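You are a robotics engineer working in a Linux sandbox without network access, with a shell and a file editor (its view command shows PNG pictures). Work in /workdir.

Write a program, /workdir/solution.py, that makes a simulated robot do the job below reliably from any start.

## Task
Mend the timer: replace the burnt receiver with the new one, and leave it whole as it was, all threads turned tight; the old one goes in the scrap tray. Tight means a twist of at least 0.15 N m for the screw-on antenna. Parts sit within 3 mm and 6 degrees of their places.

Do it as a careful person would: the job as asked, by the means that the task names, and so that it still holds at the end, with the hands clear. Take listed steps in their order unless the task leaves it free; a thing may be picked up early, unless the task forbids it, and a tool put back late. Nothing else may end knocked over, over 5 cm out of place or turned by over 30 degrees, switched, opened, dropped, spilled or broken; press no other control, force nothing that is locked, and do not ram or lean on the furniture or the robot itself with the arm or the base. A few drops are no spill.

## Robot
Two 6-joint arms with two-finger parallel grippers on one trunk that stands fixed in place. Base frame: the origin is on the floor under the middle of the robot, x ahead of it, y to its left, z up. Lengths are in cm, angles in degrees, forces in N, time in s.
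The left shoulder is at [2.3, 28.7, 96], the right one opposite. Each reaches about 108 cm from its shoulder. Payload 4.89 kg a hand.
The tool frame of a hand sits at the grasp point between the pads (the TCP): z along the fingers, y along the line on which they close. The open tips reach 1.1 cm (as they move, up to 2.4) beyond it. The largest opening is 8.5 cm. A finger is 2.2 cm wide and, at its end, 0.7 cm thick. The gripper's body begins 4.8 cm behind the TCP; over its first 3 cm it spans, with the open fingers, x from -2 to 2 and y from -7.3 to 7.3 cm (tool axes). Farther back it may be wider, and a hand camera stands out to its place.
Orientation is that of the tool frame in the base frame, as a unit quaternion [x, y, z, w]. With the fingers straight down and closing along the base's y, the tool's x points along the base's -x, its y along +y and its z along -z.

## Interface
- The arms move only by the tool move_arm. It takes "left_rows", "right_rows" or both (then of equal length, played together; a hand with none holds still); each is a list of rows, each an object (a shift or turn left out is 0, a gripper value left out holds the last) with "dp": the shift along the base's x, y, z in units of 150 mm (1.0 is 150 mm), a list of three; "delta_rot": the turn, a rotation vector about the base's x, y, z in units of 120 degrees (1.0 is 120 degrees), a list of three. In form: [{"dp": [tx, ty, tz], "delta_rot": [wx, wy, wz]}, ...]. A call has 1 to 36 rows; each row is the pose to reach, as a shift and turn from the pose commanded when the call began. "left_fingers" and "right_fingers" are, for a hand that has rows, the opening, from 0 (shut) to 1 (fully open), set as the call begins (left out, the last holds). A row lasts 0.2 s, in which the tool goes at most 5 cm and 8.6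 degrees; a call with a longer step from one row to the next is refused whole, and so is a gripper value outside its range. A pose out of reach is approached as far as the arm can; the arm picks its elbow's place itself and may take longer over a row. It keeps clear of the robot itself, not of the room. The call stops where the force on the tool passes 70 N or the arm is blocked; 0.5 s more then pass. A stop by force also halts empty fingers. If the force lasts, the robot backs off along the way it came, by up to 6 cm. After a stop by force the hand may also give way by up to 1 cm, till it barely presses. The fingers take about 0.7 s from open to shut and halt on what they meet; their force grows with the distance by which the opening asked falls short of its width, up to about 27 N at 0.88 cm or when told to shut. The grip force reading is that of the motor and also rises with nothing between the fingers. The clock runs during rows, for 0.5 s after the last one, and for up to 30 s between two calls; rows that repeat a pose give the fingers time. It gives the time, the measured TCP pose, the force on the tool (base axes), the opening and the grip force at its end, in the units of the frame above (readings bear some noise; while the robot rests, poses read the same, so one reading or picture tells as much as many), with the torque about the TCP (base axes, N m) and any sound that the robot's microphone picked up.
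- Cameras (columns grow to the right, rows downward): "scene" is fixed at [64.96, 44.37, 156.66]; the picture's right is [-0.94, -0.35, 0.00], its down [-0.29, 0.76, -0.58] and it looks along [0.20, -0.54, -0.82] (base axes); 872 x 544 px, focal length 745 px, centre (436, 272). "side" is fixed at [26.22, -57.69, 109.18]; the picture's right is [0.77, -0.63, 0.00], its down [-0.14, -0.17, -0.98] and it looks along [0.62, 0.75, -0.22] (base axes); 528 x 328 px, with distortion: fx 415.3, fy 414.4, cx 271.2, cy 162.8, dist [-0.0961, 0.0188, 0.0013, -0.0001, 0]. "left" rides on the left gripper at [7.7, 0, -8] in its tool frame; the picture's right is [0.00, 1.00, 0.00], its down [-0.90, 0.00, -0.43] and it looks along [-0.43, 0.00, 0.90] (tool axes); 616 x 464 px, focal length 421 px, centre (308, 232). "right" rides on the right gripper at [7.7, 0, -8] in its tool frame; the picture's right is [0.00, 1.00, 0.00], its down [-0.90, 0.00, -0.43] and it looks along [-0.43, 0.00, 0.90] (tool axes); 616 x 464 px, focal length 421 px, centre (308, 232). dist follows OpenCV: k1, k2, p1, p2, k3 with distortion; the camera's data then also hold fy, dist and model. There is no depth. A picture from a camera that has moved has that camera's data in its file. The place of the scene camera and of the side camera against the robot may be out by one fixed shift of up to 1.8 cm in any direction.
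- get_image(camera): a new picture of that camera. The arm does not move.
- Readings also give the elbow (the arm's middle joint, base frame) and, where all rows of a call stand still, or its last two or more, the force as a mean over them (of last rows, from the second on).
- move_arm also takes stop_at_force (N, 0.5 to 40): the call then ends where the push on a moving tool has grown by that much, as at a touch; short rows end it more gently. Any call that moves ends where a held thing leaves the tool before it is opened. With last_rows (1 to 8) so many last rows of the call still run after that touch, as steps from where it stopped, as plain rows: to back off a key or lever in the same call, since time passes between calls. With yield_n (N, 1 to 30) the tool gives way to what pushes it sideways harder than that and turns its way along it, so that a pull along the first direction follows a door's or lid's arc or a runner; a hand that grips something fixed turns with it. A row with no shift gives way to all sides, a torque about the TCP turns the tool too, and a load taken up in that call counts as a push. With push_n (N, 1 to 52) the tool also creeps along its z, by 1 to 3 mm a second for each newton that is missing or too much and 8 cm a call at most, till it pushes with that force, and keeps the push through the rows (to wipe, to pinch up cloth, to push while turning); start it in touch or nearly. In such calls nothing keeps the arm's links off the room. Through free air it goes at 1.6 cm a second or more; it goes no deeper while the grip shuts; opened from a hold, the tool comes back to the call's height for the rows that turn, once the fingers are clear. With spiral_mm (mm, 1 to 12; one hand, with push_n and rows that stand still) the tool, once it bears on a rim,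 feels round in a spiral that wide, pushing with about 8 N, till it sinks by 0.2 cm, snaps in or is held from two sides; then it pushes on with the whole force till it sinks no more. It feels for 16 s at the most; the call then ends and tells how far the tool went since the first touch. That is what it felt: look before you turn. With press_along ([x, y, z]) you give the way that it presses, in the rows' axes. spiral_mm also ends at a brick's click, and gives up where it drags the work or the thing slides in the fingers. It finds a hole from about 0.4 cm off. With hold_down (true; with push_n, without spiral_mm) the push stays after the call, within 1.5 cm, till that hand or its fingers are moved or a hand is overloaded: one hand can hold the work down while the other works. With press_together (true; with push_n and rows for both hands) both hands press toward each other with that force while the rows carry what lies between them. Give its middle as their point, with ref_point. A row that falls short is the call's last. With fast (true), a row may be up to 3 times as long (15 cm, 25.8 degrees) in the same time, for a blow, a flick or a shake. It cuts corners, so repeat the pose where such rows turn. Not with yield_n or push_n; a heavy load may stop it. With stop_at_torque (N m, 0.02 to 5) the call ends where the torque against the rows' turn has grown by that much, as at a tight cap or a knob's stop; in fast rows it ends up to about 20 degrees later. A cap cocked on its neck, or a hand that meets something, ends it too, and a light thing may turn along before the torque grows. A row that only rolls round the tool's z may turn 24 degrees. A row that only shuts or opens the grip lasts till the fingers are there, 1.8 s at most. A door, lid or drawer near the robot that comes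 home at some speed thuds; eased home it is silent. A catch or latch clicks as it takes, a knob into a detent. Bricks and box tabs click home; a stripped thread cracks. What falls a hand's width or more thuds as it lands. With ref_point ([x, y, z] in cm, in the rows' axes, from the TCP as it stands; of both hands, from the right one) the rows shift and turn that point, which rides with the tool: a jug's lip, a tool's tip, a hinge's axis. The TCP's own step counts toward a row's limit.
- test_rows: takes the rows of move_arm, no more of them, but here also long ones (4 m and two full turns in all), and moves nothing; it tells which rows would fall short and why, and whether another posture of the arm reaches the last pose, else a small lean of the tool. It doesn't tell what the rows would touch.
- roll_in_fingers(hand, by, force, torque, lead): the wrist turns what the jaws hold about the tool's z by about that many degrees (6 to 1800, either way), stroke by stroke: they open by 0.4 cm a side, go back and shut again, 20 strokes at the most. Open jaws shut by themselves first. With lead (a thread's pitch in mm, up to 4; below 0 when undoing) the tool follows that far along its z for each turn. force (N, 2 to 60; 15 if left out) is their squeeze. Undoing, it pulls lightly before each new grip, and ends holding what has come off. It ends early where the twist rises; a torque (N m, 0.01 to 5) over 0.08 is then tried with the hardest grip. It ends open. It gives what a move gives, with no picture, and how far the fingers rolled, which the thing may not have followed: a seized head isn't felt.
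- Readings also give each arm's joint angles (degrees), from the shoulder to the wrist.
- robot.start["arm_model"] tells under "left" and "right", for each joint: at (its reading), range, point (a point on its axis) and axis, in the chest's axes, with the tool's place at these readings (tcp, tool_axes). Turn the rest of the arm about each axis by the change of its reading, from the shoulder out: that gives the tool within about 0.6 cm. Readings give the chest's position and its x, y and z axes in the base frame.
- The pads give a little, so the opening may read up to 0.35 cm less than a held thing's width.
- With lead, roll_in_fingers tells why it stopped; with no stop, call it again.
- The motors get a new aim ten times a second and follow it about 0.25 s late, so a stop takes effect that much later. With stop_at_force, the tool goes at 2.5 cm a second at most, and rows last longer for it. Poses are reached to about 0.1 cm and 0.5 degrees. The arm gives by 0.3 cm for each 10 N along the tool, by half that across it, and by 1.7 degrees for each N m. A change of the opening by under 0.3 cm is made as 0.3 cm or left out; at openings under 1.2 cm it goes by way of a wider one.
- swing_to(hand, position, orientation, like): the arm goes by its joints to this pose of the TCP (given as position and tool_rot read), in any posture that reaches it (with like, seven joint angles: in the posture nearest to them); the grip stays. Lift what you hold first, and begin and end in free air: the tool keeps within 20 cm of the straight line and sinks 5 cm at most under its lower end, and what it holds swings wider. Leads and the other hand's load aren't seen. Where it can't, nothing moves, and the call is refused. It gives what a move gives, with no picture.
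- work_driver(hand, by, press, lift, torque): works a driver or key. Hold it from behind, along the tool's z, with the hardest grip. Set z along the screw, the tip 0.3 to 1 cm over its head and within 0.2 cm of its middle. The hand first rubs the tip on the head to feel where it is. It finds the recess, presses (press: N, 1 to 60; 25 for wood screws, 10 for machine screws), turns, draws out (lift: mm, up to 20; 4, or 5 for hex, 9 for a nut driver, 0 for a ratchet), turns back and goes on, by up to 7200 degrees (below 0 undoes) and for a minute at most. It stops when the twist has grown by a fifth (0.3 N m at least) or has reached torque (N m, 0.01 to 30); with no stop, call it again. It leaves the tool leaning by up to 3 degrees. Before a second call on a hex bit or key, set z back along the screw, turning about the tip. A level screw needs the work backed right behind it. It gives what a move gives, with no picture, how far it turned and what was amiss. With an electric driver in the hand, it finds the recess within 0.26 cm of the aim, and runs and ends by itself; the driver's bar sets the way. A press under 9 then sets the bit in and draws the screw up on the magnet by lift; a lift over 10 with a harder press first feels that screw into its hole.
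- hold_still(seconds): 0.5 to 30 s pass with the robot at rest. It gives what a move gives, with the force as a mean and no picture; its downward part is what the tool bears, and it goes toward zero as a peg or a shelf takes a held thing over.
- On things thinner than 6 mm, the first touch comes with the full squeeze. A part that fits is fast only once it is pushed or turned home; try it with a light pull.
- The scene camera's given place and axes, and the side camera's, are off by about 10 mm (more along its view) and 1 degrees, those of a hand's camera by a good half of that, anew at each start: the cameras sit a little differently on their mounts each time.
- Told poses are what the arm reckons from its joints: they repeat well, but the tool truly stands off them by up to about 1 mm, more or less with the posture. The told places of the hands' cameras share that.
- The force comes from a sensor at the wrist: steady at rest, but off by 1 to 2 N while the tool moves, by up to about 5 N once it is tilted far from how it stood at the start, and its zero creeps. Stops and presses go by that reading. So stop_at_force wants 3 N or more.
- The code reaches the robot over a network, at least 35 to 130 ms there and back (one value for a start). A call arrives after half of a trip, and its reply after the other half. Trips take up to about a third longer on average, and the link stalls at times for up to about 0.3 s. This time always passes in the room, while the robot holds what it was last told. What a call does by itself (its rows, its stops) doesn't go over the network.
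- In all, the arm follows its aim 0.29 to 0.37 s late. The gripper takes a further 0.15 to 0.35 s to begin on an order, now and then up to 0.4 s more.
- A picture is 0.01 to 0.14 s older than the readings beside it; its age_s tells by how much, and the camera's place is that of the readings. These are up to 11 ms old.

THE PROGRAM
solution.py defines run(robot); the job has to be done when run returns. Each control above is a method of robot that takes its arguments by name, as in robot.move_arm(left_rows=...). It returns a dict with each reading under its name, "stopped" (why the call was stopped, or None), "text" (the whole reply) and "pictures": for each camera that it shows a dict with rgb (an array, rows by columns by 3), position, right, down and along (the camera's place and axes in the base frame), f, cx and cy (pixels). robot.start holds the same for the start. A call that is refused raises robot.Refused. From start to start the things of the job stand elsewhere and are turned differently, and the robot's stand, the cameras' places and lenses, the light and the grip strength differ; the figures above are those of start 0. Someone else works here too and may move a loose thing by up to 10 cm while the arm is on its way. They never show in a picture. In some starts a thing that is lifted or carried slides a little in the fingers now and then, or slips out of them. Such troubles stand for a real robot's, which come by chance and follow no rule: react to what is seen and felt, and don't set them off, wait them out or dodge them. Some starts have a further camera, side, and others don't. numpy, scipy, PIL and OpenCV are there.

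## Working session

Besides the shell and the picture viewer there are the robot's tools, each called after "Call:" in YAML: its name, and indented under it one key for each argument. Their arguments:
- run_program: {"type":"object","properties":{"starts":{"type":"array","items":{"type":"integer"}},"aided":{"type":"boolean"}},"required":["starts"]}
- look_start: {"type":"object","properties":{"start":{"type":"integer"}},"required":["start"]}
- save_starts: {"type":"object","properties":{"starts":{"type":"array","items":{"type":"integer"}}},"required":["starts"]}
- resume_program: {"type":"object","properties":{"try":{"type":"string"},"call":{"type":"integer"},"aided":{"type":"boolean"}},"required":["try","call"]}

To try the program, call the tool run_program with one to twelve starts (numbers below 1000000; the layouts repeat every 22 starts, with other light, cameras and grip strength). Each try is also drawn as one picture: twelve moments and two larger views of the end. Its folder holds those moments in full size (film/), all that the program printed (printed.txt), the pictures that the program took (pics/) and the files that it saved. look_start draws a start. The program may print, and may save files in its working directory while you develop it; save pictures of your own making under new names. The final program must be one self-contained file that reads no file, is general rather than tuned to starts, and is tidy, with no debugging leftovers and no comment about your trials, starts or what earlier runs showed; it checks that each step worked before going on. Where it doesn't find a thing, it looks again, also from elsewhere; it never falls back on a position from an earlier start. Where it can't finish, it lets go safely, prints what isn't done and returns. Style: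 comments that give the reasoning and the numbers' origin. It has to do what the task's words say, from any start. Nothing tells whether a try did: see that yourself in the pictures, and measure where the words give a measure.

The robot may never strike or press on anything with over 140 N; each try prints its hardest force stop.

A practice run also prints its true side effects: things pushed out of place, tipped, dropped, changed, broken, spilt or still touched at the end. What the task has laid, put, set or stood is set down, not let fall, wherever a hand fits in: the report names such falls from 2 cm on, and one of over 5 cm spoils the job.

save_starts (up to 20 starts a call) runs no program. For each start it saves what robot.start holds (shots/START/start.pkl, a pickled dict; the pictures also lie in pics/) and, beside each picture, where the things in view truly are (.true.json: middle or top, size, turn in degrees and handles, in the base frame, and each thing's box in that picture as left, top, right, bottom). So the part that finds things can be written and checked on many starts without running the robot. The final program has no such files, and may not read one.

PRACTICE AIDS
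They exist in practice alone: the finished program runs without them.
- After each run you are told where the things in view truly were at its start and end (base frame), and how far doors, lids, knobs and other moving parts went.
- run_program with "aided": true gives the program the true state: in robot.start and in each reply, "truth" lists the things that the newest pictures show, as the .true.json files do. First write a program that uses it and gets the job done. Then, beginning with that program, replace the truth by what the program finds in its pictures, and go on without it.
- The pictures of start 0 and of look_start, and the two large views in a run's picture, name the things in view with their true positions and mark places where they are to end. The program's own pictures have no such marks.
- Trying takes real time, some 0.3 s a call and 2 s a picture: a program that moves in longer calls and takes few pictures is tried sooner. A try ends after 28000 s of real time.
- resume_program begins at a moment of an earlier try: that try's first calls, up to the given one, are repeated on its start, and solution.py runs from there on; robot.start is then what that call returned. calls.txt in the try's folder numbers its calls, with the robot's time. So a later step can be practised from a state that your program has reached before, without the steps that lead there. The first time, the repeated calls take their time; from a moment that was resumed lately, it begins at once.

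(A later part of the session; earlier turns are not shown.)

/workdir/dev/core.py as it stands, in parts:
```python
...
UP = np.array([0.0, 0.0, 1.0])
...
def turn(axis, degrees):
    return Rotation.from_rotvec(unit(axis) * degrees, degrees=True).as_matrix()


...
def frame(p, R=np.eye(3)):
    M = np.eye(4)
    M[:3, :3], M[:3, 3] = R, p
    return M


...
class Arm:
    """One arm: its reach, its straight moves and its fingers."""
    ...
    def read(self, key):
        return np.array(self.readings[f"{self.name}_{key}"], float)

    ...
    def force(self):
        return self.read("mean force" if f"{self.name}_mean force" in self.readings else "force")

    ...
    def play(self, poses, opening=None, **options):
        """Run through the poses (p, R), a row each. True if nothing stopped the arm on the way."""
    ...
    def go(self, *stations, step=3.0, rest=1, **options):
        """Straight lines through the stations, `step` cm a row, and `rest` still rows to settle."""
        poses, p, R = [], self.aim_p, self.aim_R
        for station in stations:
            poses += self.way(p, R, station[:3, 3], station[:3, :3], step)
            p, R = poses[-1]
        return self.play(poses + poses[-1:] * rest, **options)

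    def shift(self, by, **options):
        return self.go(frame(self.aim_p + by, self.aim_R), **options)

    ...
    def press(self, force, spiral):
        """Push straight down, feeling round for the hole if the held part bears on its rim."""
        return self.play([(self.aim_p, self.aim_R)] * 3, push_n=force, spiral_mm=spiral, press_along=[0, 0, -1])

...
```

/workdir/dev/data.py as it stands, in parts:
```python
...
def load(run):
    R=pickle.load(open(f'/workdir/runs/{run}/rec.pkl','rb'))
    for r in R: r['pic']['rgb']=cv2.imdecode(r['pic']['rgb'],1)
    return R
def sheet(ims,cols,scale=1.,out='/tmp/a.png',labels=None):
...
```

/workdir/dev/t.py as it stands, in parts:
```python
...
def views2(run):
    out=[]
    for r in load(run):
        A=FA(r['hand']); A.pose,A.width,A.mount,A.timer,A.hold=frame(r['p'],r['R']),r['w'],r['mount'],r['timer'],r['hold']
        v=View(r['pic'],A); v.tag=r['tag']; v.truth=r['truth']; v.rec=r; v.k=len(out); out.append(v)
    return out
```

```bash
cd /workdir/dev; sed -n 266,282p job.py; cat data.py; ls /workdir/runs /workdir/shots; grep -v '^    [lr] \|pic ' ../runs/012_start14/log.txt
```

```text
        thing.pose = pose

    def find(self, thing):
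        """Look for a thing round the place where it was, and confirm it from nearer and from another side."""
        centre = self.timer[:3, 3] if thing.pose is None else np.r_[thing.middle[:2], self.table]
        places = [centre] + [apply(self.timer, [x, y, 0]) for x in (-11, 1) for y in (-20, 0, 20)]
        for place in sorted(places, key=lambda place: np.linalg.norm(place - centre)):
            arm = self.nearest_arm(place)
            view = self.look(arm, place, tilt=-5, distance=32)
            for share, pose in thing.detect(view, self.table, self.on_table)[:3]:
                if share < 0.4:
                    break
                middle = apply(pose, thing.shape.middle)
                closer = self.look(arm, middle, self.facing + 30, 0, 16 + thing.shape.high[1])
                again = thing.detect(closer, self.table, lambda point: np.linalg.norm((point - middle)[:2]) < 5)
                if again and again[0][0] > 0.6:
                    before, thing.pose, thing.known = thing.pose, again[0][1], True
import pickle, cv2, numpy as np
def load(run):
    R=pickle.load(open(f'/workdir/runs/{run}/rec.pkl','rb'))
    for r in R: r['pic']['rgb']=cv2.imdecode(r['pic']['rgb'],1)
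    return R
def sheet(ims,cols,scale=1.,out='/tmp/a.png',labels=None):
    ims=[cv2.resize(np.ascontiguousarray(i),None,fx=scale,fy=scale,interpolation=cv2.INTER_CUBIC if scale>1 else cv2.INTER_AREA) for i in ims]
    ims=[np.dstack([i]*3) if i.ndim==2 else i for i in ims]
    h=max(i.shape[0] for i in ims); w=max(i.shape[1] for i in ims)
    W=np.zeros((h*((len(ims)+cols-1)//cols),w*cols,3),np.uint8)
    for k,i in enumerate(ims):
        i=i.copy()
        if labels: cv2.putText(i,str(labels[k]),(3,14),0,.5,(255,255,0),1)
        W[(k//cols)*h:(k//cols)*h+i.shape[0],(k%cols)*w:(k%cols)*w+i.shape[1]]=i
    cv2.imwrite(out,W[...,::-1])
if __name__=='__main__':
    import sys
    R=load(sys.argv[1]); ks=[int(k) for k in sys.argv[4:]]
    sheet([R[k]['pic']['rgb'] for k in ks],int(sys.argv[2]),float(sys.argv[3]),labels=[f"{k} {R[k]['tag']}" for k in ks])
/workdir/runs:
003_start0
004_start0
005_start0
006_start0
007_start8
008_start0
009_start1
009_start8
010_start1
010_start14
010_start15
010_start2
010_start3
010_start7
011_start14
011_start3
011_start8
012_start14
012_start3
012_start8

/workdir/shots:
0
1
10
11
12
13
14
15
16
17
18
19
2
20
21
3
4
5
6
7
8
9
STEP find_timer []
   survey right 6 timer [ 68.95 -47.75  73.96] -44.93 mount [-0.15  0.37 -1.61] share 1.00 0.5s
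STEP antenna_off []
   track antenna at [ 68.94 -47.76  82.61] yaw -44.9 tilt 0.0 ERR [-0.06 -0.06  0.01] dyaw 0.1 truetilt 0 share 0.98 0.0s
   take hold [ 0.   -0.   -0.25] share 0.00 0.0s
   plan cover cost 18.9 right (array([ 0.,  0., 90.]), 8.0) goal [ 50.58 -57.67  73.96] share 0.00 0.0s
   measure_hold hold [ 0.    0.   -0.14] antenna at [ 84.47 -32.25  81.42] yaw -44.6 tilt 0.6 ERR [-0.03 -0.05  0.02] dyaw 27.4 truetilt 0 share 0.78 0.2s
   track antenna at [ 84.54 -32.22  76.04] yaw -45.0 tilt 0.3 ERR [ 0.04 -0.02  0.04] dyaw 27.0 truetilt 0 share 1.00 0.0s
STEP cover_off []
   plan cover cost 18.9 right (array([ 0.,  0., 90.]), 8.0) goal [ 50.58 -57.67  73.96] share 0.00 0.0s
   track cover at [ 68.92 -47.73  77.98] yaw -45.0 tilt 0.0 ERR [-0.08 -0.03 -0.02] dyaw 0.0 truetilt 0 share 1.00 0.0s
   track cover at [ 68.95 -47.72  77.98] yaw -44.9 tilt 0.0 ERR [-0.05 -0.02 -0.02] dyaw 0.1 truetilt 0 share 1.00 0.0s
   take hold [-0.05 -0.    1.47] share 0.00 0.0s
   measure_hold hold [-0.05  0.01  1.47] cover at [ 50.51 -57.69  82.05] yaw -44.9 tilt 0.4 ERR [0.01 0.01 0.05] dyaw 0.1 truetilt 0 share 0.98 0.2s
   track cover at [ 50.55 -57.75  76.61] yaw -45.0 tilt 0.1 ERR [-0.05 -0.05  0.01] dyaw -0.0 truetilt 0 share 1.00 0.0s
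STEP burnt_out []
   measure_board [ 68.95 -47.73  73.95] -45.01 share 0.85 0.0s
   plan burnt receiver cost 0.6 right (array([  0., -22.,   0.]), 1.45) goal [ 59.58 -42.52  74.36] share 0.00 0.1s
   measure_board [ 68.94 -47.73  73.95] -45.03 share 0.86 0.0s
   measure_board [ 68.95 -47.75  73.95] -45.10 share 0.70 0.0s
   take hold [0.22 0.   2.63] share 0.00 0.0s
   track scrap tray at [ 59.78 -42.33  75.15] yaw 2.1 tilt 0.0 ERR [ 0.18 -0.03 -0.05] dyaw 0.1 truetilt 0 share 0.72 0.0s
   measure_hold hold [0.2  0.01 2.61] burnt receiver at [ 59.77 -42.27  81.77] yaw -12.9 tilt 1.3 ERR [ 0.07 -0.07 -0.13] dyaw 0.1 truetilt 0 share 0.58 0.2s
STEP new_in []
   track holder at [ 73.44 -32.33  74.7 ] yaw 50.5 tilt 0.0 ERR [ 0.04 -0.03  0.  ] dyaw -0.5 truetilt 0 share 0.96 0.0s
   plan new receiver cost 1.4 right (array([ 34.,  -0., 177.]), 1.45) goal [ 67.12 -49.59  76.16] share 0.00 0.0s
   track holder at [ 73.49 -32.4   74.69] yaw 140.6 tilt 0.0 ERR [ 0.09 -0.1  -0.01] dyaw -0.4 truetilt 0 share 0.84 0.0s
   track holder at [ 73.48 -32.42  74.68] yaw 140.5 tilt 0.0 ERR [ 0.08 -0.12 -0.02] dyaw -0.5 truetilt 0 share 0.86 0.0s
   track holder at [ 73.53 -32.42  74.66] yaw 140.5 tilt 0.0 ERR [ 0.13 -0.12 -0.04] dyaw -0.5 truetilt 0 share 1.00 0.0s
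   take hold [ 0.26 -0.    2.67] share 0.00 0.0s
   measure_hold hold [0.57 0.   2.31] new receiver at [ 66.74 -49.3   84.74] yaw 134.8 tilt 0.2 ERR [-0.16  0.1   0.14] dyaw -0.2 truetilt 0 share 0.79 0.2s
   measure_board [ 68.95 -47.75  73.95] -45.05 share 0.90 0.0s
   measure_hold hold [0.5  0.   2.39] new receiver at [ 67.23 -49.62  80.66] yaw 134.9 tilt 0.5 ERR [-0.07  0.08  0.06] dyaw -0.1 truetilt 0 share 0.77 0.2s
   measure_board [ 68.97 -47.76  73.96] -45.08 share 0.87 0.0s
   measure_hold hold [0.52 0.01 2.39] new receiver at [ 67.09 -49.62  79.16] yaw 134.9 tilt 0.5 ERR [-0.11  0.08  0.06] dyaw -0.1 truetilt 1 share 0.77 0.2s
STEP cover_on []
   plan cover cost 2.9 right (array([ 0.,  0., 90.]), 8.0) goal [ 68.95 -47.75  75.36] share 0.00 0.0s
   track cover at [ 50.56 -57.74  76.6 ] yaw -45.0 tilt 0.1 ERR [-0.04 -0.04  0.  ] dyaw 0.0 truetilt 0 share 1.00 0.0s
   track cover at [ 50.57 -57.74  76.59] yaw -45.0 tilt 0.1 ERR [-0.03 -0.04 -0.01] dyaw -0.0 truetilt 0 share 1.00 0.0s
   take hold [0.03 0.   1.58] share 0.00 0.0s
   measure_hold hold [0.01 0.01 1.58] cover at [ 69.03 -47.77  85.1 ] yaw -45.0 tilt 0.1 ERR [ 0.03  0.03 -0.  ] dyaw 0.0 truetilt 0 share 1.00 0.2s
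   measure_hold hold [0.01 0.01 1.58] cover at [ 68.95 -47.74  79.44] yaw -45.0 tilt 0.2 ERR [ 0.05 -0.04  0.04] dyaw 0.0 truetilt 0 share 1.00 0.2s
STEP antenna_on []
   track antenna at [ 84.52 -32.22  76.04] yaw -44.9 tilt 0.0 ERR [ 0.02 -0.02  0.04] dyaw 27.1 truetilt 0 share 0.98 0.0s
   track antenna at [ 84.5  -32.22  76.04] yaw -44.9 tilt 0.0 ERR [-0.   -0.02  0.04] dyaw 27.1 truetilt 0 share 0.97 0.0s
   track antenna at [ 84.5  -32.2   76.04] yaw -44.9 tilt 0.0 ERR [ 0.   -0.    0.04] dyaw 27.1 truetilt 0 share 0.92 0.0s
   take hold [-0.01 -0.    0.24] share 0.00 0.0s
   measure_hold hold [ 0.38 -0.   -0.21] antenna at [ 68.71 -47.55  85.23] yaw -44.9 tilt 8.0 ERR [-0.19  0.15  0.43] dyaw 27.1 truetilt 0 share 0.90 0.1s
```

```bash
cd /workdir; ls runs/012_start3 runs/012_start3/film; cat shots/3/*scene*.true.json | head -c 3500
```

```text
runs/012_start3:
calls.txt
film
film.png
log.txt
pics
printed.txt
rec.pkl
solution.py

runs/012_start3/film:
00_0s.png
01_17s.png
02_36s.png
03_55s.png
04_74s.png
05_92s.png
06_118s.png
07_142s.png
08_170s.png
09_200s.png
10_239s.png
11_277s.pngcat: 'shots/3/*scene*.true.json': No such file or directory
```

View /workdir/runs/012_start3/film.png

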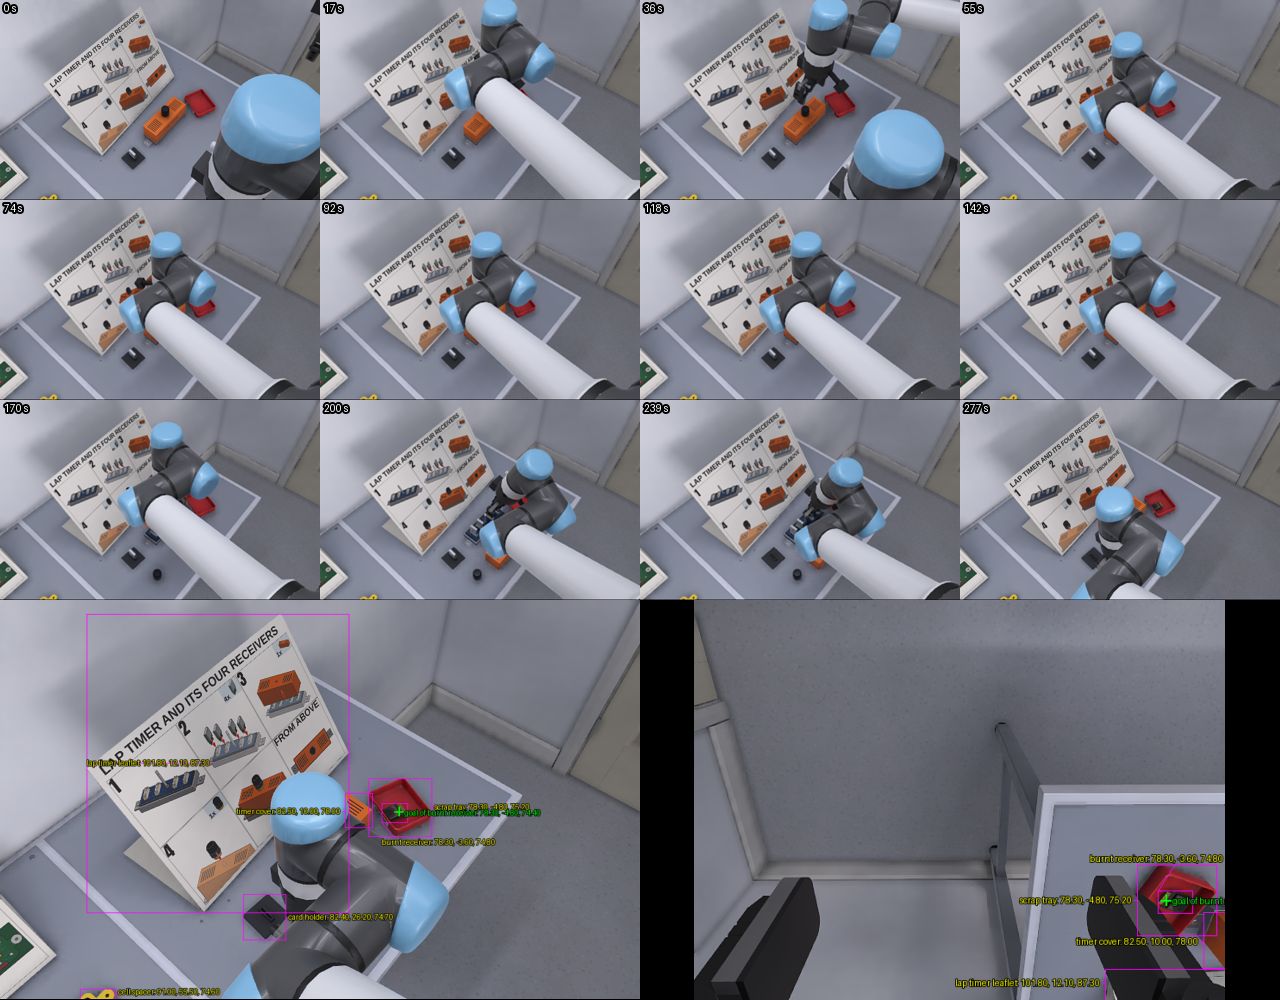

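```bash
cd /workdir; ls shots/3 shots/3/pics; cat shots/3/pics/*scene*.true.json | head -c 3500; echo; sed -n '/STEP new_in/,$p' runs/012_start3/log.txt | cut -c1-260
```

```text
shots/3:
pics
start.pkl

shots/3/pics:
000_left.json
000_left.png
000_left.true.json
000_right.json
000_right.png
000_right.true.json
000_scene.json
000_scene.png
000_scene.true.json
000_side.json
000_side.png
000_side.true.json
{"time_s": 0.0, "things": [{"name": "timer cover", "centre": [82.5, 10.0, 78.0], "size": [15.8, 5.6, 5.2], "yaw": -90.0, "tilt": 0, "foot_top_z": [75.4, 80.6], "box": [390, 263, 507, 391]}, {"name": "receiver", "centre": [82.4, 26.2, 76.7], "size": [0.8, 3.0, 3.8], "yaw": -94.0, "tilt": 0, "foot_top_z": [74.8, 78.6], "box": [350, 406, 372, 435]}, {"name": "screw-on antenna", "centre": [82.5, 10.0, 82.6], "size": [2.8, 2.8, 4.1], "yaw": -90.0, "tilt": 0, "foot_top_z": [80.6, 84.7], "box": [439, 288, 462, 321]}, {"name": "scrap tray", "top": [78.3, -4.8, 74.4], "size": [8.6, 7.0], "yaw": 158.0}, {"name": "scrap tray", "centre": [78.3, -4.8, 75.2], "size": [9.6, 8.0, 2.4], "yaw": 158.0, "tilt": 0, "foot_top_z": [74.0, 76.4], "box": [502, 243, 588, 322]}, {"name": "knurled nut", "centre": [72.0, 52.7, 74.6], "size": [1.9, 2.0, 1.3], "yaw": -90.0, "tilt": 0, "foot_top_z": [74.0, 75.3]}]}
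STEP new_in []
    l t219.9 n10 {'left_fingers': 1.0} p[82.95 25.84 86.26] e[-0.02 -0.04 -0.01] F[-0.7 -0.2  0.4] Mz0.0 w8.52   
   pic 25
   track holder at [82.4  26.29 74.81] yaw -4.0 tilt 0.0 ERR [-0.    0.09  0.11] dyaw 0.0 truetilt 0 share 0.80 0.0s
   plan new receiver cost 0.4 left (array([  0., -22.,   0.]), 1.45) goal [82.41  7.44 76.27] share 0.00 0.0s
    l t222.1 n6 {'left_fingers': 0.17} p[80.27 26.43 85.37] e[-0.05 -0.    0.  ] F[ 0.4 -0.3  0.2] Mz0.04 w1.44   
   pic 26
   track holder at [82.3  26.26 74.81] yaw -3.8 tilt 0.0 ERR [-0.1   0.06  0.11] dyaw 0.2 truetilt 0 share 0.81 0.0s
    l t223.6 n3  p[80.21 26.34 82.62] e[-0.02 -0.06  0.02] F[-0.4 -0.2  0.3] Mz0.02 w1.44   
   pic 27
   track holder at [82.47 26.25 74.79] yaw -4.4 tilt 0.0 ERR [0.07 0.05 0.09] dyaw -0.4 truetilt 0 share 0.80 0.0s
    l t226.2 n6 {'top_at_force': 5} p[81.73 26.37 79.22] e[-0.03  0.   -0.01] F[-0.3 -0.1  0.3] Mz0.03 w1.44   
   pic 28
   track holder at [82.52 26.24 74.77] yaw -4.1 tilt 0.0 ERR [0.12 0.04 0.07] dyaw -0.1 truetilt 0 share 0.98 0.0s
    l t227.8 n1 {'left_fingers': 0.0} p[81.8  26.3  79.23] e[ 0.04 -0.07 -0.  ] F[-0.2 -0.1  0.3] Mz0.04 w0.8   
   take hold [ 0.27 -0.    2.6 ] share 0.00 0.0s
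    l t229.3 n4 {'top_at_force': 10} p[81.81 26.31 80.8 ] e[ 0.05 -0.06 -0.03] F[-0.1  0.  -0.3] Mz0.0 w0.8   
    l t232.5 n12  p[81.72  7.42 87.16] e[-0.04 -0.01 -0.02] F[-0.2  0.1 -0.1] Mz0.01 w0.8   
   pic 29
   measure_hold hold [ 0.31 -0.01  2.59] new receiver at [82.41  7.4  84.64] yaw -0.3 tilt 7.1 ERR [ 0.11  0.1  -0.06] dyaw -0.3 truetilt 1 share 0.68 0.2s
   measure_board [82.48 10.03 74.02] -0.02 share 0.84 0.0s
    l t235.3 n5 {'top_at_force': 5} p[82.09  7.43 83.27] e[-0.05 -0.03 -0.05] F[ 0.3 -0.4  0.3] Mz0.03 w0.8   
   pic 30
   measure_hold hold [ 0.37 -0.01  2.55] new receiver at [82.41  7.43 80.72] yaw 0.0 tilt 0.2 ERR [0.01 0.03 0.02] dyaw 0.0 truetilt 7 share 0.69 0.2s
   measure_board [82.52 10.04 74.02] -0.12 share 0.83 0.0s
    l t237.2 n3 {'top_at_force': 5} p[82.27  7.41 81.8 ] e[ 0.03 -0.06 -0.02] F[0.  0.  0.5] Mz0.0 w0.8   
   pic 31
   measure_hold hold [ 0.42 -0.    2.45] new receiver at [82.51  7.42 79.32] yaw 0.1 tilt 6.6 ERR [0.01 0.02 0.02] dyaw 0.1 truetilt 7 share 0.65 0.2s
    l t238.9 n3  p[82.    7.46 81.48] e[ 0.04 -0.04 -0.04] F[-0.3 -0.5  0.2] Mz0.06 w0.8   
    l t244.1 n3 {'push_n': 26, 'spiral_mm': 3, 'press_along': ''} p[81.9   7.44 80.58] e[-0.06 -0.06 -0.94] F[-1.6  0.5  9.8] Mz0.06 w0.8 stopped in row 3 (left hand): it sank and bears again, or is held from two sides; the commanded pose is now the measured o
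    l t245.4 n1 {'left_fingers': 0.17} p[81.92  7.43 80.46] e[ 0.02 -0.01 -0.12] F[-0.3 -0.3  0.9] Mz0.04 w1.48   
    l t247.2 n5  p[80.03  7.46 85.1 ] e[ 0.07  0.01 -0.09] F[ 0.  -0.1 -0.1] Mz0.01 w1.48   
   pic 32
STEP cover_on []
   plan cover cost 3.1 left (array([  0.,   0., -90.]), 8.0) goal [82.41 10.04 75.47] share 0.00 0.0s
    l t251.5 n17 {'left_fingers': 0.94} p[71.4  12.01 85.3 ] e[ 0.03 -0.02 -0.07] F[ 0.1  0.  -0.1] Mz-0.02 w8.08   
   pic 33
   track cover at [71.37 12.08 76.66] yaw -0.2 tilt 0.4 ERR [-0.03  0.08  0.06] dyaw -0.2 truetilt 0 share 1.00 0.0s
    l t255.5 n10 {'top_at_force': 5} p[71.4 12.1 78.2] e[ 0.07  0.01 -0.03] F[0.  0.3 0.2] Mz-0.01 w8.08   
   pic 34
   track cover at [71.38 12.07 76.66] yaw -0.2 tilt 0.4 ERR [-0.02  0.07  0.06] dyaw -0.2 truetilt 0 share 1.00 0.0s
    l t257.9 n1 {'left_fingers': 0.0} p[71.4  12.12 78.23] e[0.07 0.03 0.  ] F[-0.1  0.1  0.4] Mz-0.06 w5.6   
   take hold [-0.06  0.    1.57] share 0.00 0.0s
    l t260.6 n10  p[82.53 10.09 86.73] e[ 0.01 -0.   -0.06] F[-0.2  0.5 -0.4] Mz-0.01 w5.6   
   pic 35
   measure_hold hold [-0.05 -0.01  1.59] cover at [82.52 10.03 85.14] yaw -0.1 tilt 0.0 ERR [0.02 0.03 0.04] dyaw -0.1 truetilt 1 share 0.98 0.2s
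    l t262.4 n3  p[82.54 10.1  86.09] e[ 0.02  0.01 -0.08] F[-0.1  0.  -0.7] Mz-0.02 w5.6   
    l t265.3 n10 {'top_at_force': 5} p[82.57 10.06 81.11] e[ 0.06 -0.02 -0.08] F[ 0.2 -0.1 -0.3] Mz0.0 w5.6   
   pic 36
   measure_hold hold [-0.05 -0.02  1.6 ] cover at [82.55 10.   79.51] yaw -0.1 tilt 0.1 ERR [-0.05  0.    0.01] dyaw -0.1 truetilt 1 share 0.99 0.3s
    l t267.1 n3 {'top_at_force': 5} p[82.49 10.11 80.82] e[ 0.02 -0.   -0.07] F[-0.2  0.1 -0.5] Mz-0.02 w5.6   
    l t269.3 n7 {'top_at_force': 8} p[82.54 10.1  79.61] e[ 0.07 -0.01  0.42] F[-0.1 -0.3  0.4] Mz-0.02 w5.6 stopped in row 7 (left hand): the force on the tool changed by as much as was asked; the commanded pose now lies on the row's line, as far along as the
    l t270.8 n1 {'left_fingers': 0.94} p[82.54 10.1  79.61] e[0. 0. 0.] F[-0.3  0.2  0.3] Mz-0.01 w8.0   
    l t272.8 n6  p[82.56 10.12 86.59] e[ 0.04  0.06 -0.02] F[-0.3  0.  -0.3] Mz0.0 w8.0   
   pic 37
STEP antenna_on []
    l t276.5 n14 {'left_fingers': 0.54} p[72.6  25.98 85.32] e[ 0.06 -0.   -0.05] F[-0.1 -0.3 -0.2] Mz-0.02 w4.6   
   pic 38
  !! track Astray the antenna is not where it was share 0.54
Traceback (most recent call last):
  File "solution.py", line 1318, in run
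    try: _run(robot)
         ~~~~^^^^^^^
  File "solution.py", line 1257, in run
    step()
    ~~~~^^
  File "solution.py", line 1301, in g
    try: r=f(J,*a,**k)
           ~^^^^^^^^^^
  File "solution.py", line 1226, in antenna_on
    self.pick(arm, antenna, ANTENNA_GRIP, lambda view: self.track(arm, antenna, [view]))
    ~~~~~~~~~^^^^^^^^^^^^^^^^^^^^^^^^^^^^^^^^^^^^^^^^^^^^^^^^^^^^^^^^^^^^^^^^^^^^^^^^^^^
  File "solution.py", line 1001, in pick
    check(arm.picture())
    ~~~~~^^^^^^^^^^^^^^^
  File "solution.py", line 1226, in <lambda>
    self.pick(arm, antenna, ANTENNA_GRIP, lambda view: self.track(arm, antenna, [view]))
                                                       ~~~~~~~~~~^^^^^^^^^^^^^^^^^^^^^^
  File "solution.py", line 1301, in g
    try: r=f(J,*a,**k)
           ~^^^^^^^^^^
  File "solution.py", line 950, in track
    raise Astray(f"the {thing.name} is not where it was")
<run_path>.Astray: the antenna is not where it was
```

```bash
cd /workdir/dev; cat > /tmp/y.py <<'E'
exec(open('/workdir/dev/t.py').read())
ims=[];lab=[]
for run in ['012_start3','012_start14','012_start8']:
    V=views2(run)
    for v in V:
        if v.rec['held'] in('antenna',): ims.append((255*(np.clip(v.rgb,0,255)/255)**.7).astype(np.uint8)); lab.append(f"{run} {v.k}")
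    print(run,[(v.k,v.tag,v.rec['held']) for v in V if v.rec['held']])
V=views2('012_start3')
for k in (29,31): v=V[k]; ims.append((255*(np.clip(v.rgb,0,255)/255)**.7).astype(np.uint8)); lab.append(str(k))
sheet(ims,3,.8,labels=lab)
E
python3 /tmp/y.py; grep -n "def sheet" -r /workdir/dev/*.py
```

```text
012_start3 [(11, 'antenna_off', 'antenna'), (15, 'cover_off', 'cover'), (23, 'burnt_out', 'burnt receiver'), (24, 'burnt_out', 'burnt receiver'), (29, 'new_in', 'new receiver'), (30, 'new_in', 'new receiver'), (31, 'new_in', 'new receiver'), (35, 'cover_on', 'cover'), (36, 'cover_on', 'cover')]
012_start14 [(7, 'antenna_off', 'antenna'), (11, 'cover_off', 'cover'), (17, 'burnt_out', 'burnt receiver'), (18, 'burnt_out', 'burnt receiver'), (23, 'new_in', 'new receiver'), (24, 'new_in', 'new receiver'), (25, 'new_in', 'new receiver'), (29, 'cover_on', 'cover'), (30, 'cover_on', 'cover'), (35, 'antenna_on', 'antenna')]
012_start8 [(11, 'antenna_off', 'antenna'), (15, 'cover_off', 'cover'), (21, 'burnt_out', 'burnt receiver'), (22, 'burnt_out', 'burnt receiver')]
/workdir/dev/data.py:6:def sheet(ims,cols,scale=1.,out='/tmp/a.png',labels=None):
```

View /tmp/a.png

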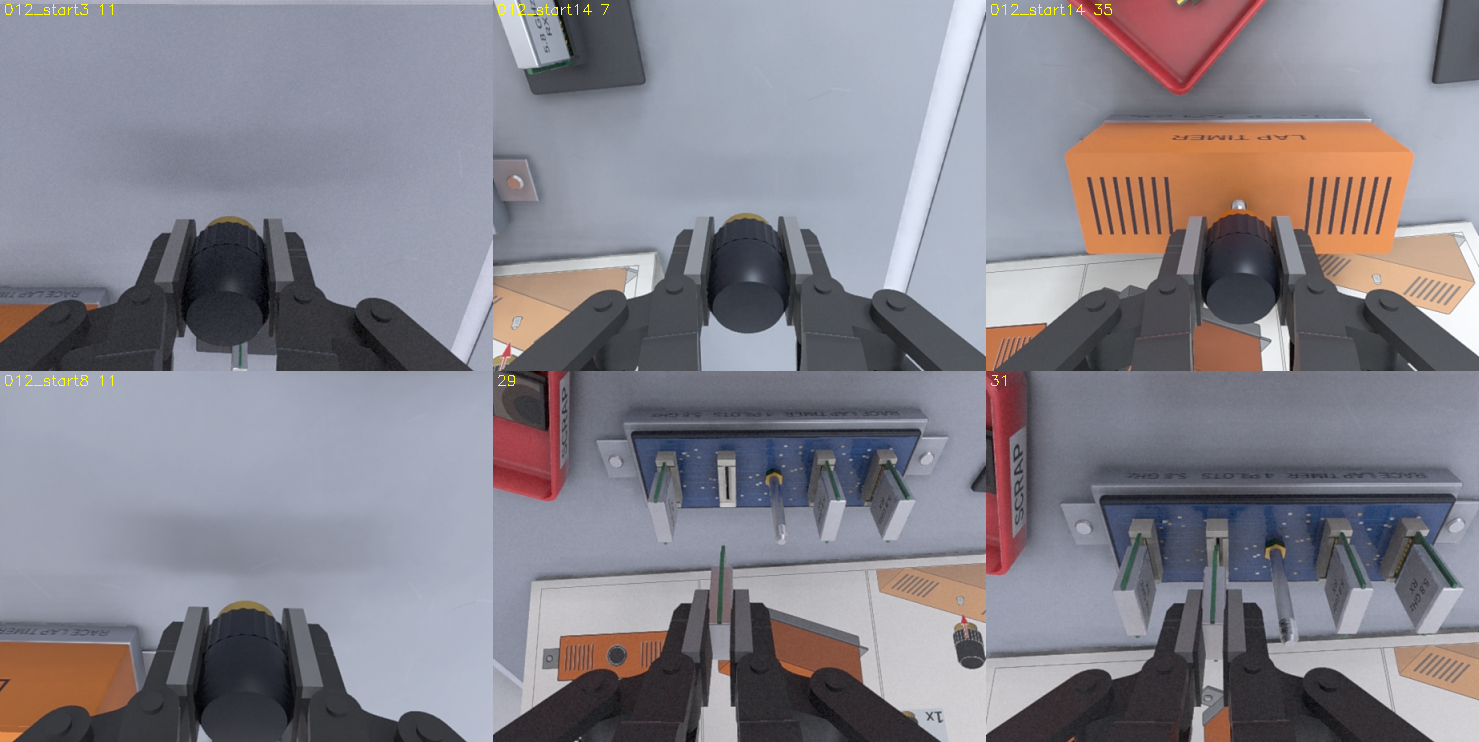

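```bash
cd /workdir; sed -n '/STEP antenna_on/,$p' runs/012_start14/log.txt | cut -c1-200; tail -45 runs/012_start14/calls.txt | cut -c1-110 | head -32; sed -n '/STEP antenna_off/,/STEP cover_off/p' runs/012_start14/log.txt | cut -c1-150 | tail -32
```

```text
STEP antenna_on []
    r t243.7 n16 {'ight_fingers': 0.54} p[ 84.58 -32.25  85.31] e[ 0.03 -0.03  0.05] F[-0.3 -0.6 -0.4] Mz-0.01 w4.59   
   pic 32
   track antenna at [ 84.52 -32.22  76.04] yaw -44.9 tilt 0.0 ERR [ 0.02 -0.02  0.04] dyaw 27.1 truetilt 0 share 0.98 0.0s
    r t245.2 n3  p[ 84.52 -32.27  82.28] e[ 0.   -0.05 -0.01] F[-0.1  0.   0. ] Mz0.01 w4.59   
   pic 33
   track antenna at [ 84.5  -32.22  76.04] yaw -44.9 tilt 0.0 ERR [-0.   -0.02  0.04] dyaw 27.1 truetilt 0 share 0.97 0.0s
    r t248.6 n8 {'top_at_force': 5} p[ 84.48 -32.22  76.73] e[-0.02 -0.05  0.02] F[ 0.1 -0.1  0.5] Mz-0.01 w4.59   
   pic 34
   track antenna at [ 84.5  -32.2   76.04] yaw -44.9 tilt 0.0 ERR [ 0.   -0.    0.04] dyaw 27.1 truetilt 0 share 0.92 0.0s
    r t250.7 n1 {'ight_fingers': 0.0} p[ 84.48 -32.22  76.74] e[-0.02 -0.05  0.03] F[ 0.  -0.1  0.3] Mz-0.01 w2.77   
   take hold [-0.01 -0.    0.24] share 0.00 0.0s
    r t254.2 n14  p[ 68.93 -47.77  85.47] e[-0.04 -0.01 -0.03] F[ 0.5  0.4 -0.2] Mz-0.01 w2.77   
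   pic 35
   measure_hold hold [ 0.38 -0.   -0.21] antenna at [ 68.71 -47.55  85.23] yaw -44.9 tilt 8.0 ERR [-0.19  0.15  0.43] dyaw 27.1 truetilt 0 share 0.90 0.1s
    r t256.2 n5  p[ 69.2  -48.    83.88] e[-0.06 -0.01 -0.05] F[-3.9 -0.1  1.4] Mz-0.01 w2.77   
    r t257.5 n6 {'top_at_force': 4} p[ 69.19 -47.99  83.88] e[-0.09  0.    0.83] F[-0.5  0.1  1. ] Mz-0.01 w2.77 stopped in row 3 (right hand): the force on the tool changed by as much as was asked; t
    r t260.5 n9 {'op_at_torque': 0.12} p[ 68.85 -47.76  83.78] e[-0.34  0.23 -0.07] F[-15.8   7.    3.5] Mz0.03 w2.77   
    r t262.2 n1 {'ight_fingers': 0.49} p[ 68.85 -47.76  83.79] e[-0.34  0.23 -0.06] F[-0.5  0.   0.1] Mz0.0 w4.19   
    r t265.7 n14  p[ 69.26 -47.93  82.92] e[0.07 0.06 0.12] F[0.9 2.3 4.3] Mz-0.03 w4.22   
    r t267.3 n1 {'ight_fingers': 0.0} p[ 69.22 -48.05  83.11] e[ 0.03 -0.06  0.31] F[-1.9  0.3  5.6] Mz-0.01 w2.77   
    r t268.7 n20 {'op_at_torque': 0.12} p[ 69.03 -48.15  83.09] e[-0.16 -0.16  0.37] F[-1.4 -0.4  1.1] Mz-0.02 w2.77 stopped in row 3 (right hand): the torque grew by the amount asked; the commanded p
    r t269.7 n1  p[ 69.   -48.16  83.09] e[-0.03 -0.01  0.  ] F[-4.   0.2  0.5] Mz0.06 w2.77   
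    r t270.7 n1  p[ 68.98 -48.16  83.08] e[-0.05 -0.01 -0.01] F[-3.4  0.2  0.4] Mz0.06 w2.77   
    r t271.7 n1  p[ 68.94 -48.15  83.09] e[-0.09  0.    0.  ] F[-5.4  0.5  0.4] Mz0.07 w2.71   
    r t272.6 n1  p[ 68.91 -48.15  83.09] e[-0.12  0.    0.  ] F[-5.7  0.3 -0.4] Mz0.08 w2.71   
    r t273.5 n1  p[ 68.89 -48.17  83.08] e[-0.14 -0.02 -0.01] F[-5.   0.6  0.1] Mz0.07 w2.71   
    r t274.5 n1  p[ 68.86 -48.17  83.08] e[-0.17 -0.02 -0.01] F[-8.2  0.3  1. ] Mz0.09 w2.71   
    r t275.4 n1  p[ 68.84 -48.16  83.08] e[-0.19 -0.01 -0.01] F[-9.6  0.6  1.6] Mz0.08 w2.71   
    r t276.4 n1  p[ 68.83 -48.15  83.09] e[-0.2  0.   0. ] F[-9.5  1.   1.8] Mz0.08 w2.71   
    r t277.3 n1  p[ 68.8  -48.14  83.09] e[-0.23  0.01  0.  ] F[-10.2   0.5   1.1] Mz0.04 w2.71   
    r t278.2 n1  p[ 68.75 -48.11  83.07] e[-0.28  0.04 -0.02] F[-8.4  0.5 -0.3] Mz0.07 w2.71   
    r t279.1 n1  p[ 68.73 -48.09  83.07] e[-0.3   0.06 -0.02] F[-13.6   2.2   3.1] Mz0.12 w2.71   
    r t280.3 n1  p[ 68.71 -48.07  83.07] e[-0.32  0.08 -0.02] F[-11.8   0.4  -0.2] Mz0.08 w2.71   
    r t282.2 n1 {'ight_fingers': 0.54} p[ 68.7  -48.08  83.07] e[-0.33  0.07 -0.02] F[-0.2 -0.  -0.4] Mz0.0 w4.59   
    r t283.9 n5  p[ 69.5  -47.55  88.  ] e[ 0.04  0.02 -0.04] F[-0.1  0.1 -0.8] Mz0.0 w4.59   
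   pic 36
    r t286.7 n9  p[ 52.04 -33.61  98.05] e[ 0.02 -0.03 -0.04] F[ 0.4 -0.2 -0.3] Mz0.0 w4.59   
123 222.5 s move_arm
124 222.6 s get_image
125 224.6 s move_arm
126 228.1 s move_arm
127 228.3 s get_image
128 229.8 s move_arm
129 232.7 s move_arm
130 232.8 s get_image
131 234.2 s move_arm
132 236.2 s move_arm
133 237.7 s move_arm
134 239.6 s move_arm
135 239.8 s get_image
136 243.7 s move_arm
137 243.9 s get_image
138 245.2 s move_arm
139 245.4 s get_image
140 248.6 s move_arm
141 248.7 s get_image
142 250.7 s move_arm
143 254.2 s move_arm
144 254.3 s get_image
145 256.2 s move_arm
146 257.5 s move_arm
147 260.5 s move_arm
148 262.2 s move_arm
149 265.7 s move_arm
150 267.3 s move_arm
151 268.7 s move_arm
152 269.7 s move_arm
153 270.7 s move_arm
154 271.7 s move_arm
    r t83.3 n2  p[ 68.94 -47.74  83.41] e[-0.   -0.02 -0.3 ] F[ 0.4  0.1 -8.2] Mz0.03 w2.77   
    r t84.3 n1  p[ 68.94 -47.74  83.41] e[-0.   -0.02 -0.  ] F[-1.3  1.   0.2] Mz0.02 w2.77   
    r t85.6 n1 {'ight_fingers': 0.49} p[ 68.94 -47.74  83.41] e[-0.   -0.02 -0.  ] F[-0.5  0.4 -0.2] Mz0.0 w4.19   
    r t89.1 n14  p[ 68.93 -47.75  83.35] e[-0.01 -0.03  0.02] F[-0.5  0.3  0.1] Mz0.01 w4.19   
    r t90.7 n1 {'ight_fingers': 0.0} p[ 68.93 -47.75  83.36] e[-0.01 -0.03  0.03] F[-0.3  0.5  0.4] Mz0.0 w2.77   
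    r t94.2 n14  p[ 68.93 -47.73  83.42] e[-0.01 -0.01  0.01] F[-0.6 -0.3 -0.1] Mz-0.03 w2.77   
    r t95.3 n2  p[ 68.93 -47.73  83.42] e[-0.01 -0.01 -0.29] F[ 0.6  0.1 -8.3] Mz0.01 w2.77   
    r t96.3 n1  p[ 68.93 -47.73  83.42] e[-0.01 -0.01  0.01] F[-1.2  0.   0. ] Mz0.02 w2.77   
    r t97.6 n1 {'ight_fingers': 0.49} p[ 68.94 -47.73  83.43] e[-0.   -0.01  0.02] F[-0.3  0.  -0.4] Mz-0.02 w4.19   
    r t101.3 n14  p[ 68.93 -47.72  83.34] e[-0.01 -0.    0.01] F[-0.1  0.2  0.1] Mz-0.01 w4.19   
    r t103.2 n1 {'ight_fingers': 0.0} p[ 68.94 -47.75  83.36] e[-0.   -0.03  0.03] F[-0.  -0.8  0.3] Mz0.0 w2.71   
    r t106.8 n14  p[ 68.94 -47.74  83.41] e[-0.   -0.02 -0.  ] F[0.  0.1 0.3] Mz-0.01 w2.71   
    r t107.9 n2  p[ 68.94 -47.74  83.42] e[-0.   -0.02 -0.29] F[ 0.4  0.1 -8.1] Mz0.02 w2.71   
    r t108.8 n1  p[ 68.94 -47.74  83.41] e[-0.   -0.02 -0.  ] F[-1.2  0.8  0.1] Mz0.01 w2.71   
    r t110.2 n1 {'ight_fingers': 0.49} p[ 68.94 -47.74  83.42] e[-0.   -0.02  0.01] F[-0.3  0.4 -0.2] Mz0.01 w4.19   
    r t113.7 n14  p[ 68.94 -47.75  83.33] e[-0.   -0.03 -0.  ] F[-0.1  0.1  0.4] Mz0.0 w4.19   
    r t115.2 n1 {'ight_fingers': 0.0} p[ 68.93 -47.75  83.33] e[-0.01 -0.03 -0.  ] F[0.  0.  0.3] Mz0.0 w2.77   
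    r t118.8 n14  p[ 68.94 -47.74  83.42] e[-0.   -0.02  0.01] F[ 0.  -0.2  0.1] Mz0.0 w2.77   
    r t119.9 n2  p[ 68.92 -47.75  83.77] e[-0.02 -0.03  0.06] F[ 0.1  0.3 -0.5] Mz0.0 w2.77   
   take hold [ 0.   -0.   -0.25] share 0.00 0.0s
    r t121.2 n3 {'top_at_force': 8} p[ 68.92 -47.73  84.96] e[-0.02 -0.01  0.05] F[-0.5 -0.1 -0.8] Mz-0.01 w2.77   
    r t123.7 n9  p[ 68.91 -47.74  84.91] e[-0.03 -0.02 -0.  ] F[-0.2 -0.1 -0.5] Mz-0.01 w2.77   
   plan cover cost 18.9 right (array([ 0.,  0., 90.]), 8.0) goal [ 50.58 -57.67  73.96] share 0.00 0.0s
    r t127.1 n13  p[ 84.47 -32.25  81.74] e[-0.02 -0.07  0.02] F[-0.5  0.1  0.3] Mz0.03 w2.77   
   pic 7
   measure_hold hold [ 0.    0.   -0.14] antenna at [ 84.47 -32.25  81.42] yaw -44.6 tilt 0.6 ERR [-0.03 -0.05  0.02] dyaw 27.4 truetilt 0 share 0.78 
    r t130.7 n13 {'top_at_force': 3.5} p[ 84.5  -32.22  76.36] e[ 0.01 -0.04  0.82] F[-0.2  0.4  1.4] Mz0.02 w2.77 stopped in row 13 (right hand): the
    r t132.3 n1 {'ight_fingers': 0.54} p[ 84.5  -32.22  76.36] e[0. 0. 0.] F[-0.2  0.1  0.6] Mz0.03 w4.59   
    r t134.2 n6  p[ 84.46 -32.23  82.53] e[-0.05  0.01  0.07] F[ 0.2  0.  -0.4] Mz-0.01 w4.59   
   pic 8
   track antenna at [ 84.54 -32.22  76.04] yaw -45.0 tilt 0.3 ERR [ 0.04 -0.02  0.04] dyaw 27.0 truetilt 0 share 1.00 0.0s
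STEP cover_off []
```

```bash
cd /workdir/dev; cat lib0.py; cat e5.py; python3 - <<'E'
import pickle
s=pickle.load(open('/workdir/shots/14/start.pkl','rb')); print(s.keys()); print(s['text'][:1500])
E
```

```text
import numpy as np, json
from scipy.spatial.transform import Rotation as Rot
def rz(a): return Rot.from_euler('z',a,degrees=True).as_matrix()
def ry(a): return Rot.from_euler('y',a,degrees=True).as_matrix()
def rx(a): return Rot.from_euler('x',a,degrees=True).as_matrix()
DOWN=np.diag([-1.,1,-1])
def ori(yaw=0,tilt=0,roll=0): return rz(yaw)@ry(-tilt)@rx(roll)@DOWN
class Arm:
    def __init__(s,robot,hand):
        s.r=robot; s.h=hand; s.last=robot.start
    @property
    def p(s): return np.array(s.last[s.h+'_position'],float)
    @property
    def R(s): return Rot.from_quat(s.last[s.h+'_tool_rot']).as_matrix()
    def show(s,tag=''):
        l=s.last; h=s.h
        print(tag,'t',l['time'],'p',l[h+'_position'],'e',np.round(Rot.from_matrix(s.R@DOWN).as_euler('xyz',degrees=True),2),'F',l[h+'_force'],'M',l[h+'_moment'],'w',l[h+'_gripper_width'],'g',l[h+'_grasp_force'],'stop',(l['stopped'] or '')[:90],{k:v for k,v in l.items() if not k.startswith(('left','right','chest','stopped')) and k not in('time','text','pictures','truth','stopped','arm_model')})
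    def go(s,p=None,R=None,w=None,step=3.,astep=7.,n=None,hold=0,**kw):
        p=s.p if p is None else np.array(p,float); R=s.R if R is None else R
        d=p-s.p; rv=Rot.from_matrix(R@s.R.T).as_rotvec(degrees=True)
        n=n or int(max(1,np.ceil(np.linalg.norm(d)/step),np.ceil(np.linalg.norm(rv)/astep)))
        rows=[{'dp':list(d*k/n/15),'delta_rot':list(rv*k/n/120)} for k in range(1,n+1)]
        rows+=[rows[-1]]*hold
        a={s.h+'_rows':rows}
        if w is not None: a[s.h+'_fingers']=w/8.5
        s.last=s.r.move_arm(**a,**kw); return s.last
    def pic(s,cam=None):
        r=s.r.get_image(camera=cam or s.h); return r
def truth(r):
    return {t['name']:t for t in r.get('truth',[])}
def run(robot):
    A=Arm(robot,'left')
    A.go([80,5,95],ori(0)); A.show()
    for z in (90,87,85,84,83.2):
      for t in (0,1,2):
        d=np.array([87.5,0,z])-A.p; R=rz(-19)@ry(-t)@rz(19)@DOWN; rv=Rot.from_matrix(R@A.R.T).as_rotvec(degrees=True)
        r=robot.test_rows(left_rows=[{'dp':list(d/15),'delta_rot':list(rv/120)}]); print(z,t,r['text'])
    print(r)
    A.go([87.5,0,89],rz(-19)@ry(-8)@rz(19)@DOWN,w=4.5); A.show(); print(A.last['left_joint angles'])
    A.go([87.5,0,83.2],rz(-19)@ry(-3)@rz(19)@DOWN,step=1); A.show(); print(A.last['left_joint angles'])
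    for t in (2,1.5,1,0.5,0):
        A.go([87.5,0,83.2],rz(-19)@ry(-t)@rz(19)@DOWN,hold=2); A.show(t); print(A.last['left_joint angles'])
    A.go([87.5,0,83.2],rz(-19)@ry(-1.5)@rz(19)@DOWN,hold=2); A.show()
    for i in range(4):
        A.last=r=robot.roll_in_fingers(hand='left',by=-1080,lead=-1.0,force=25); A.show();print(A.last['left_joint angles'])
        r=A.pic(); print(truth(r).get('screw-on antenna'))
        if A.last['stopped'] : break
dict_keys(['stopped', 'text', 'time', 'left_position', 'left_tool_rot', 'left_force', 'left_moment', 'left_gripper_width', 'left_grasp_force', 'left_joint angles', 'left_elbow', 'right_position', 'right_tool_rot', 'right_force', 'right_moment', 'right_gripper_width', 'right_grasp_force', 'right_joint angles', 'right_elbow', 'chest position', 'chest axes', 'pictures', 'arm_model'])
time: 0.0
left_position: [55.98, -3.08, 103.42]
left_tool_rot: [0.0, 1.0, 0.0, 0.0]
left_force: [0.0, 0.0, 0.0]
left_moment: [0.0, 0.0, 0.0]
left_gripper_width: 8.51
left_grasp_force: 0.1
left_joint angles: [30.6, 24.2, 0.0, 76.3, 100.5, 90.0, 30.6]
left_elbow: [20.6, 32.49, 134.82]
right_position: [47.13, -58.52, 103.09]
right_tool_rot: [0.0, 1.0, 0.0, 0.0]
right_force: [0.0, 0.0, 0.0]
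right_moment: [0.0, 0.0, 0.0]
right_gripper_width: 8.51
right_grasp_force: 0.2
right_joint angles: [-39.5, -7.3, 0.0, 113.4, 106.1, 90.0, -39.5]
right_elbow: [2.3, -38.01, 138.2]
chest position: [0.01, 0.02, 96.01]
chest axes: [[1.0, 0.0002, 0.0], [-0.0002, 1.0, 0.0], [0.0, 0.0, 1.0]]
```

```bash
cd /workdir/dev; cat > mkexp.py <<'E'
# usage: mkexp.py START expfile  -> solution.py with core+vis+parts and the original start's data embedded
import sys,pickle,base64,zlib
s=pickle.load(open(f'/workdir/shots/{sys.argv[1]}/start.pkl','rb'))
for p in s['pictures'].values(): p['rgb']=None
src=''.join(open('/workdir/dev/'+f).read() for f in('core.py','vis.py','parts.py'))
src+=f'''
import pickle,base64
np.set_printoptions(precision=2,suppress=True)
S0=pickle.loads(base64.b64decode({base64.b64encode(pickle.dumps(s))!r}))
class _F: start=S0
def mkarm(robot,name):
    A=Arm(_F,name,dict(S0)); A.robot=robot; A.readings.update(robot.hold_still(seconds=.5)); A.aim_p,A.aim_R=A.p,A.R; return A
_LG=[]
def log(*a):
    _LG.append(' '.join(map(str,a))); open('log.txt','w').write('\\n'.join(_LG))
def st(A,tag=''):
    r=A.readings; log(tag,'t',r['time'],A.p,'F',A.force.round(1),'M',A.read('moment'),'w',A.width,(r['stopped'] or '')[20:150],r.get('heard',''))
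def truth(A,name):
    return [(t['centre'],t['yaw'],t['tilt']) for t in A.robot.get_image(camera=A.name)['truth'] if t['name']==name and 'centre' in t]
'''+open(sys.argv[2]).read()
open('/workdir/solution.py','w').write(src)
E
cat > e7.py <<'E'
def run(robot):
    A=mkarm(robot,'right'); R0=A.R; c=np.array([68.94,-47.74,0]); st(A)
    X=-R0[:,0]
    def at(foot,off=0,tilt=0):
        R=turn(R0[:,1],tilt)@R0
        return frame(c+X*off+UP*(74+foot)-R[:,2]*2.74,R)
    for off in (0,.12,.22,.32,.45):
        log('OFF',off)
        A.go(at(8.0,off),step=.5)
        A.go(at(6.8,off),step=.2,stop_at_force=4); st(A,'touch')
        A.press(10,5); st(A,'press'); log(A.readings['text'][:420].replace('\n',' ')); log(truth(A,'screw-on antenna'))
        A.shift(UP*1.2,step=.3,stop_at_force=8); st(A,'lift')
    for tilt in (3,6):
        log('TILT',tilt)
        A.go(at(8.0,0,tilt),step=.5)
        A.go(at(6.8,0,tilt),step=.2,stop_at_force=4); st(A,'touch')
        A.press(10,5); st(A,'press'); log(truth(A,'screw-on antenna'))
        p,R=A.aim_p,A.aim_R
        A.play([(p,turn(R[:,2],a)@R) for a in range(10,121,10)],stop_at_torque=.12); st(A,'turn'); log(truth(A,'screw-on antenna'))
        z=A.p[2]; A.shift(UP*.3); st(A,'pull %.2f'%(A.p[2]-z)); A.shift(UP*-.3)
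        A.go(frame(p,turn(R[:,2],-40)@R)); st(A,'back')
        A.shift(UP*1.2,step=.3,stop_at_force=8); st(A,'lift')
        if A.readings['stopped']: break
E
python3 mkexp.py 14 e7.py
```

```text
(no output)
```

Call:
resume_program:
  try: "012_start14"
  call: 143
  aided: true

```text
start 14: the program ran to its end; ended at 396 s after 46 calls; force stops 0; side effects: timer aerial is still touched; picture: runs/013_start14/film.png
truly, at the start (base frame, cm): timer cover middle [69.0, -47.7, 78.0], turned -135.0 degrees; receiver middle [73.4, -32.3, 76.7], turned -129.0 degrees; screw-on antenna middle [69.0, -47.7, 82.6], turned -135.0 degrees; scrap tray top [59.6, -42.3, 74.4], turned 92.0 degrees; scrap tray middle [59.6, -42.3, 75.2], turned 92.0 degrees; lap timer leaflet middle [78.2, -61.7, 87.3], turned -129.0 degrees; card holder middle [73.4, -32.3, 74.7], turned -129.0 degrees
truly, at the end (base frame, cm): timer cover middle [69.0, -47.8, 78.0], turned -135.0 degrees; receiver middle [67.1, -49.6, 78.1], turned -135.0 degrees; screw-on antenna middle [68.3, -47.8, 84.0], turned -37.0 degrees; burnt receiver middle [59.8, -41.6, 74.8], turned -90.0 degrees; scrap tray top [59.6, -42.3, 74.4], turned 92.0 degrees; scrap tray middle [59.6, -42.3, 75.2], turned 92.0 degrees; lap timer leaflet middle [78.2, -61.7, 87.3], turned -129.0 degrees; card holder middle [73.4, -32.3, 74.7], turned -129.0 degrees
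```

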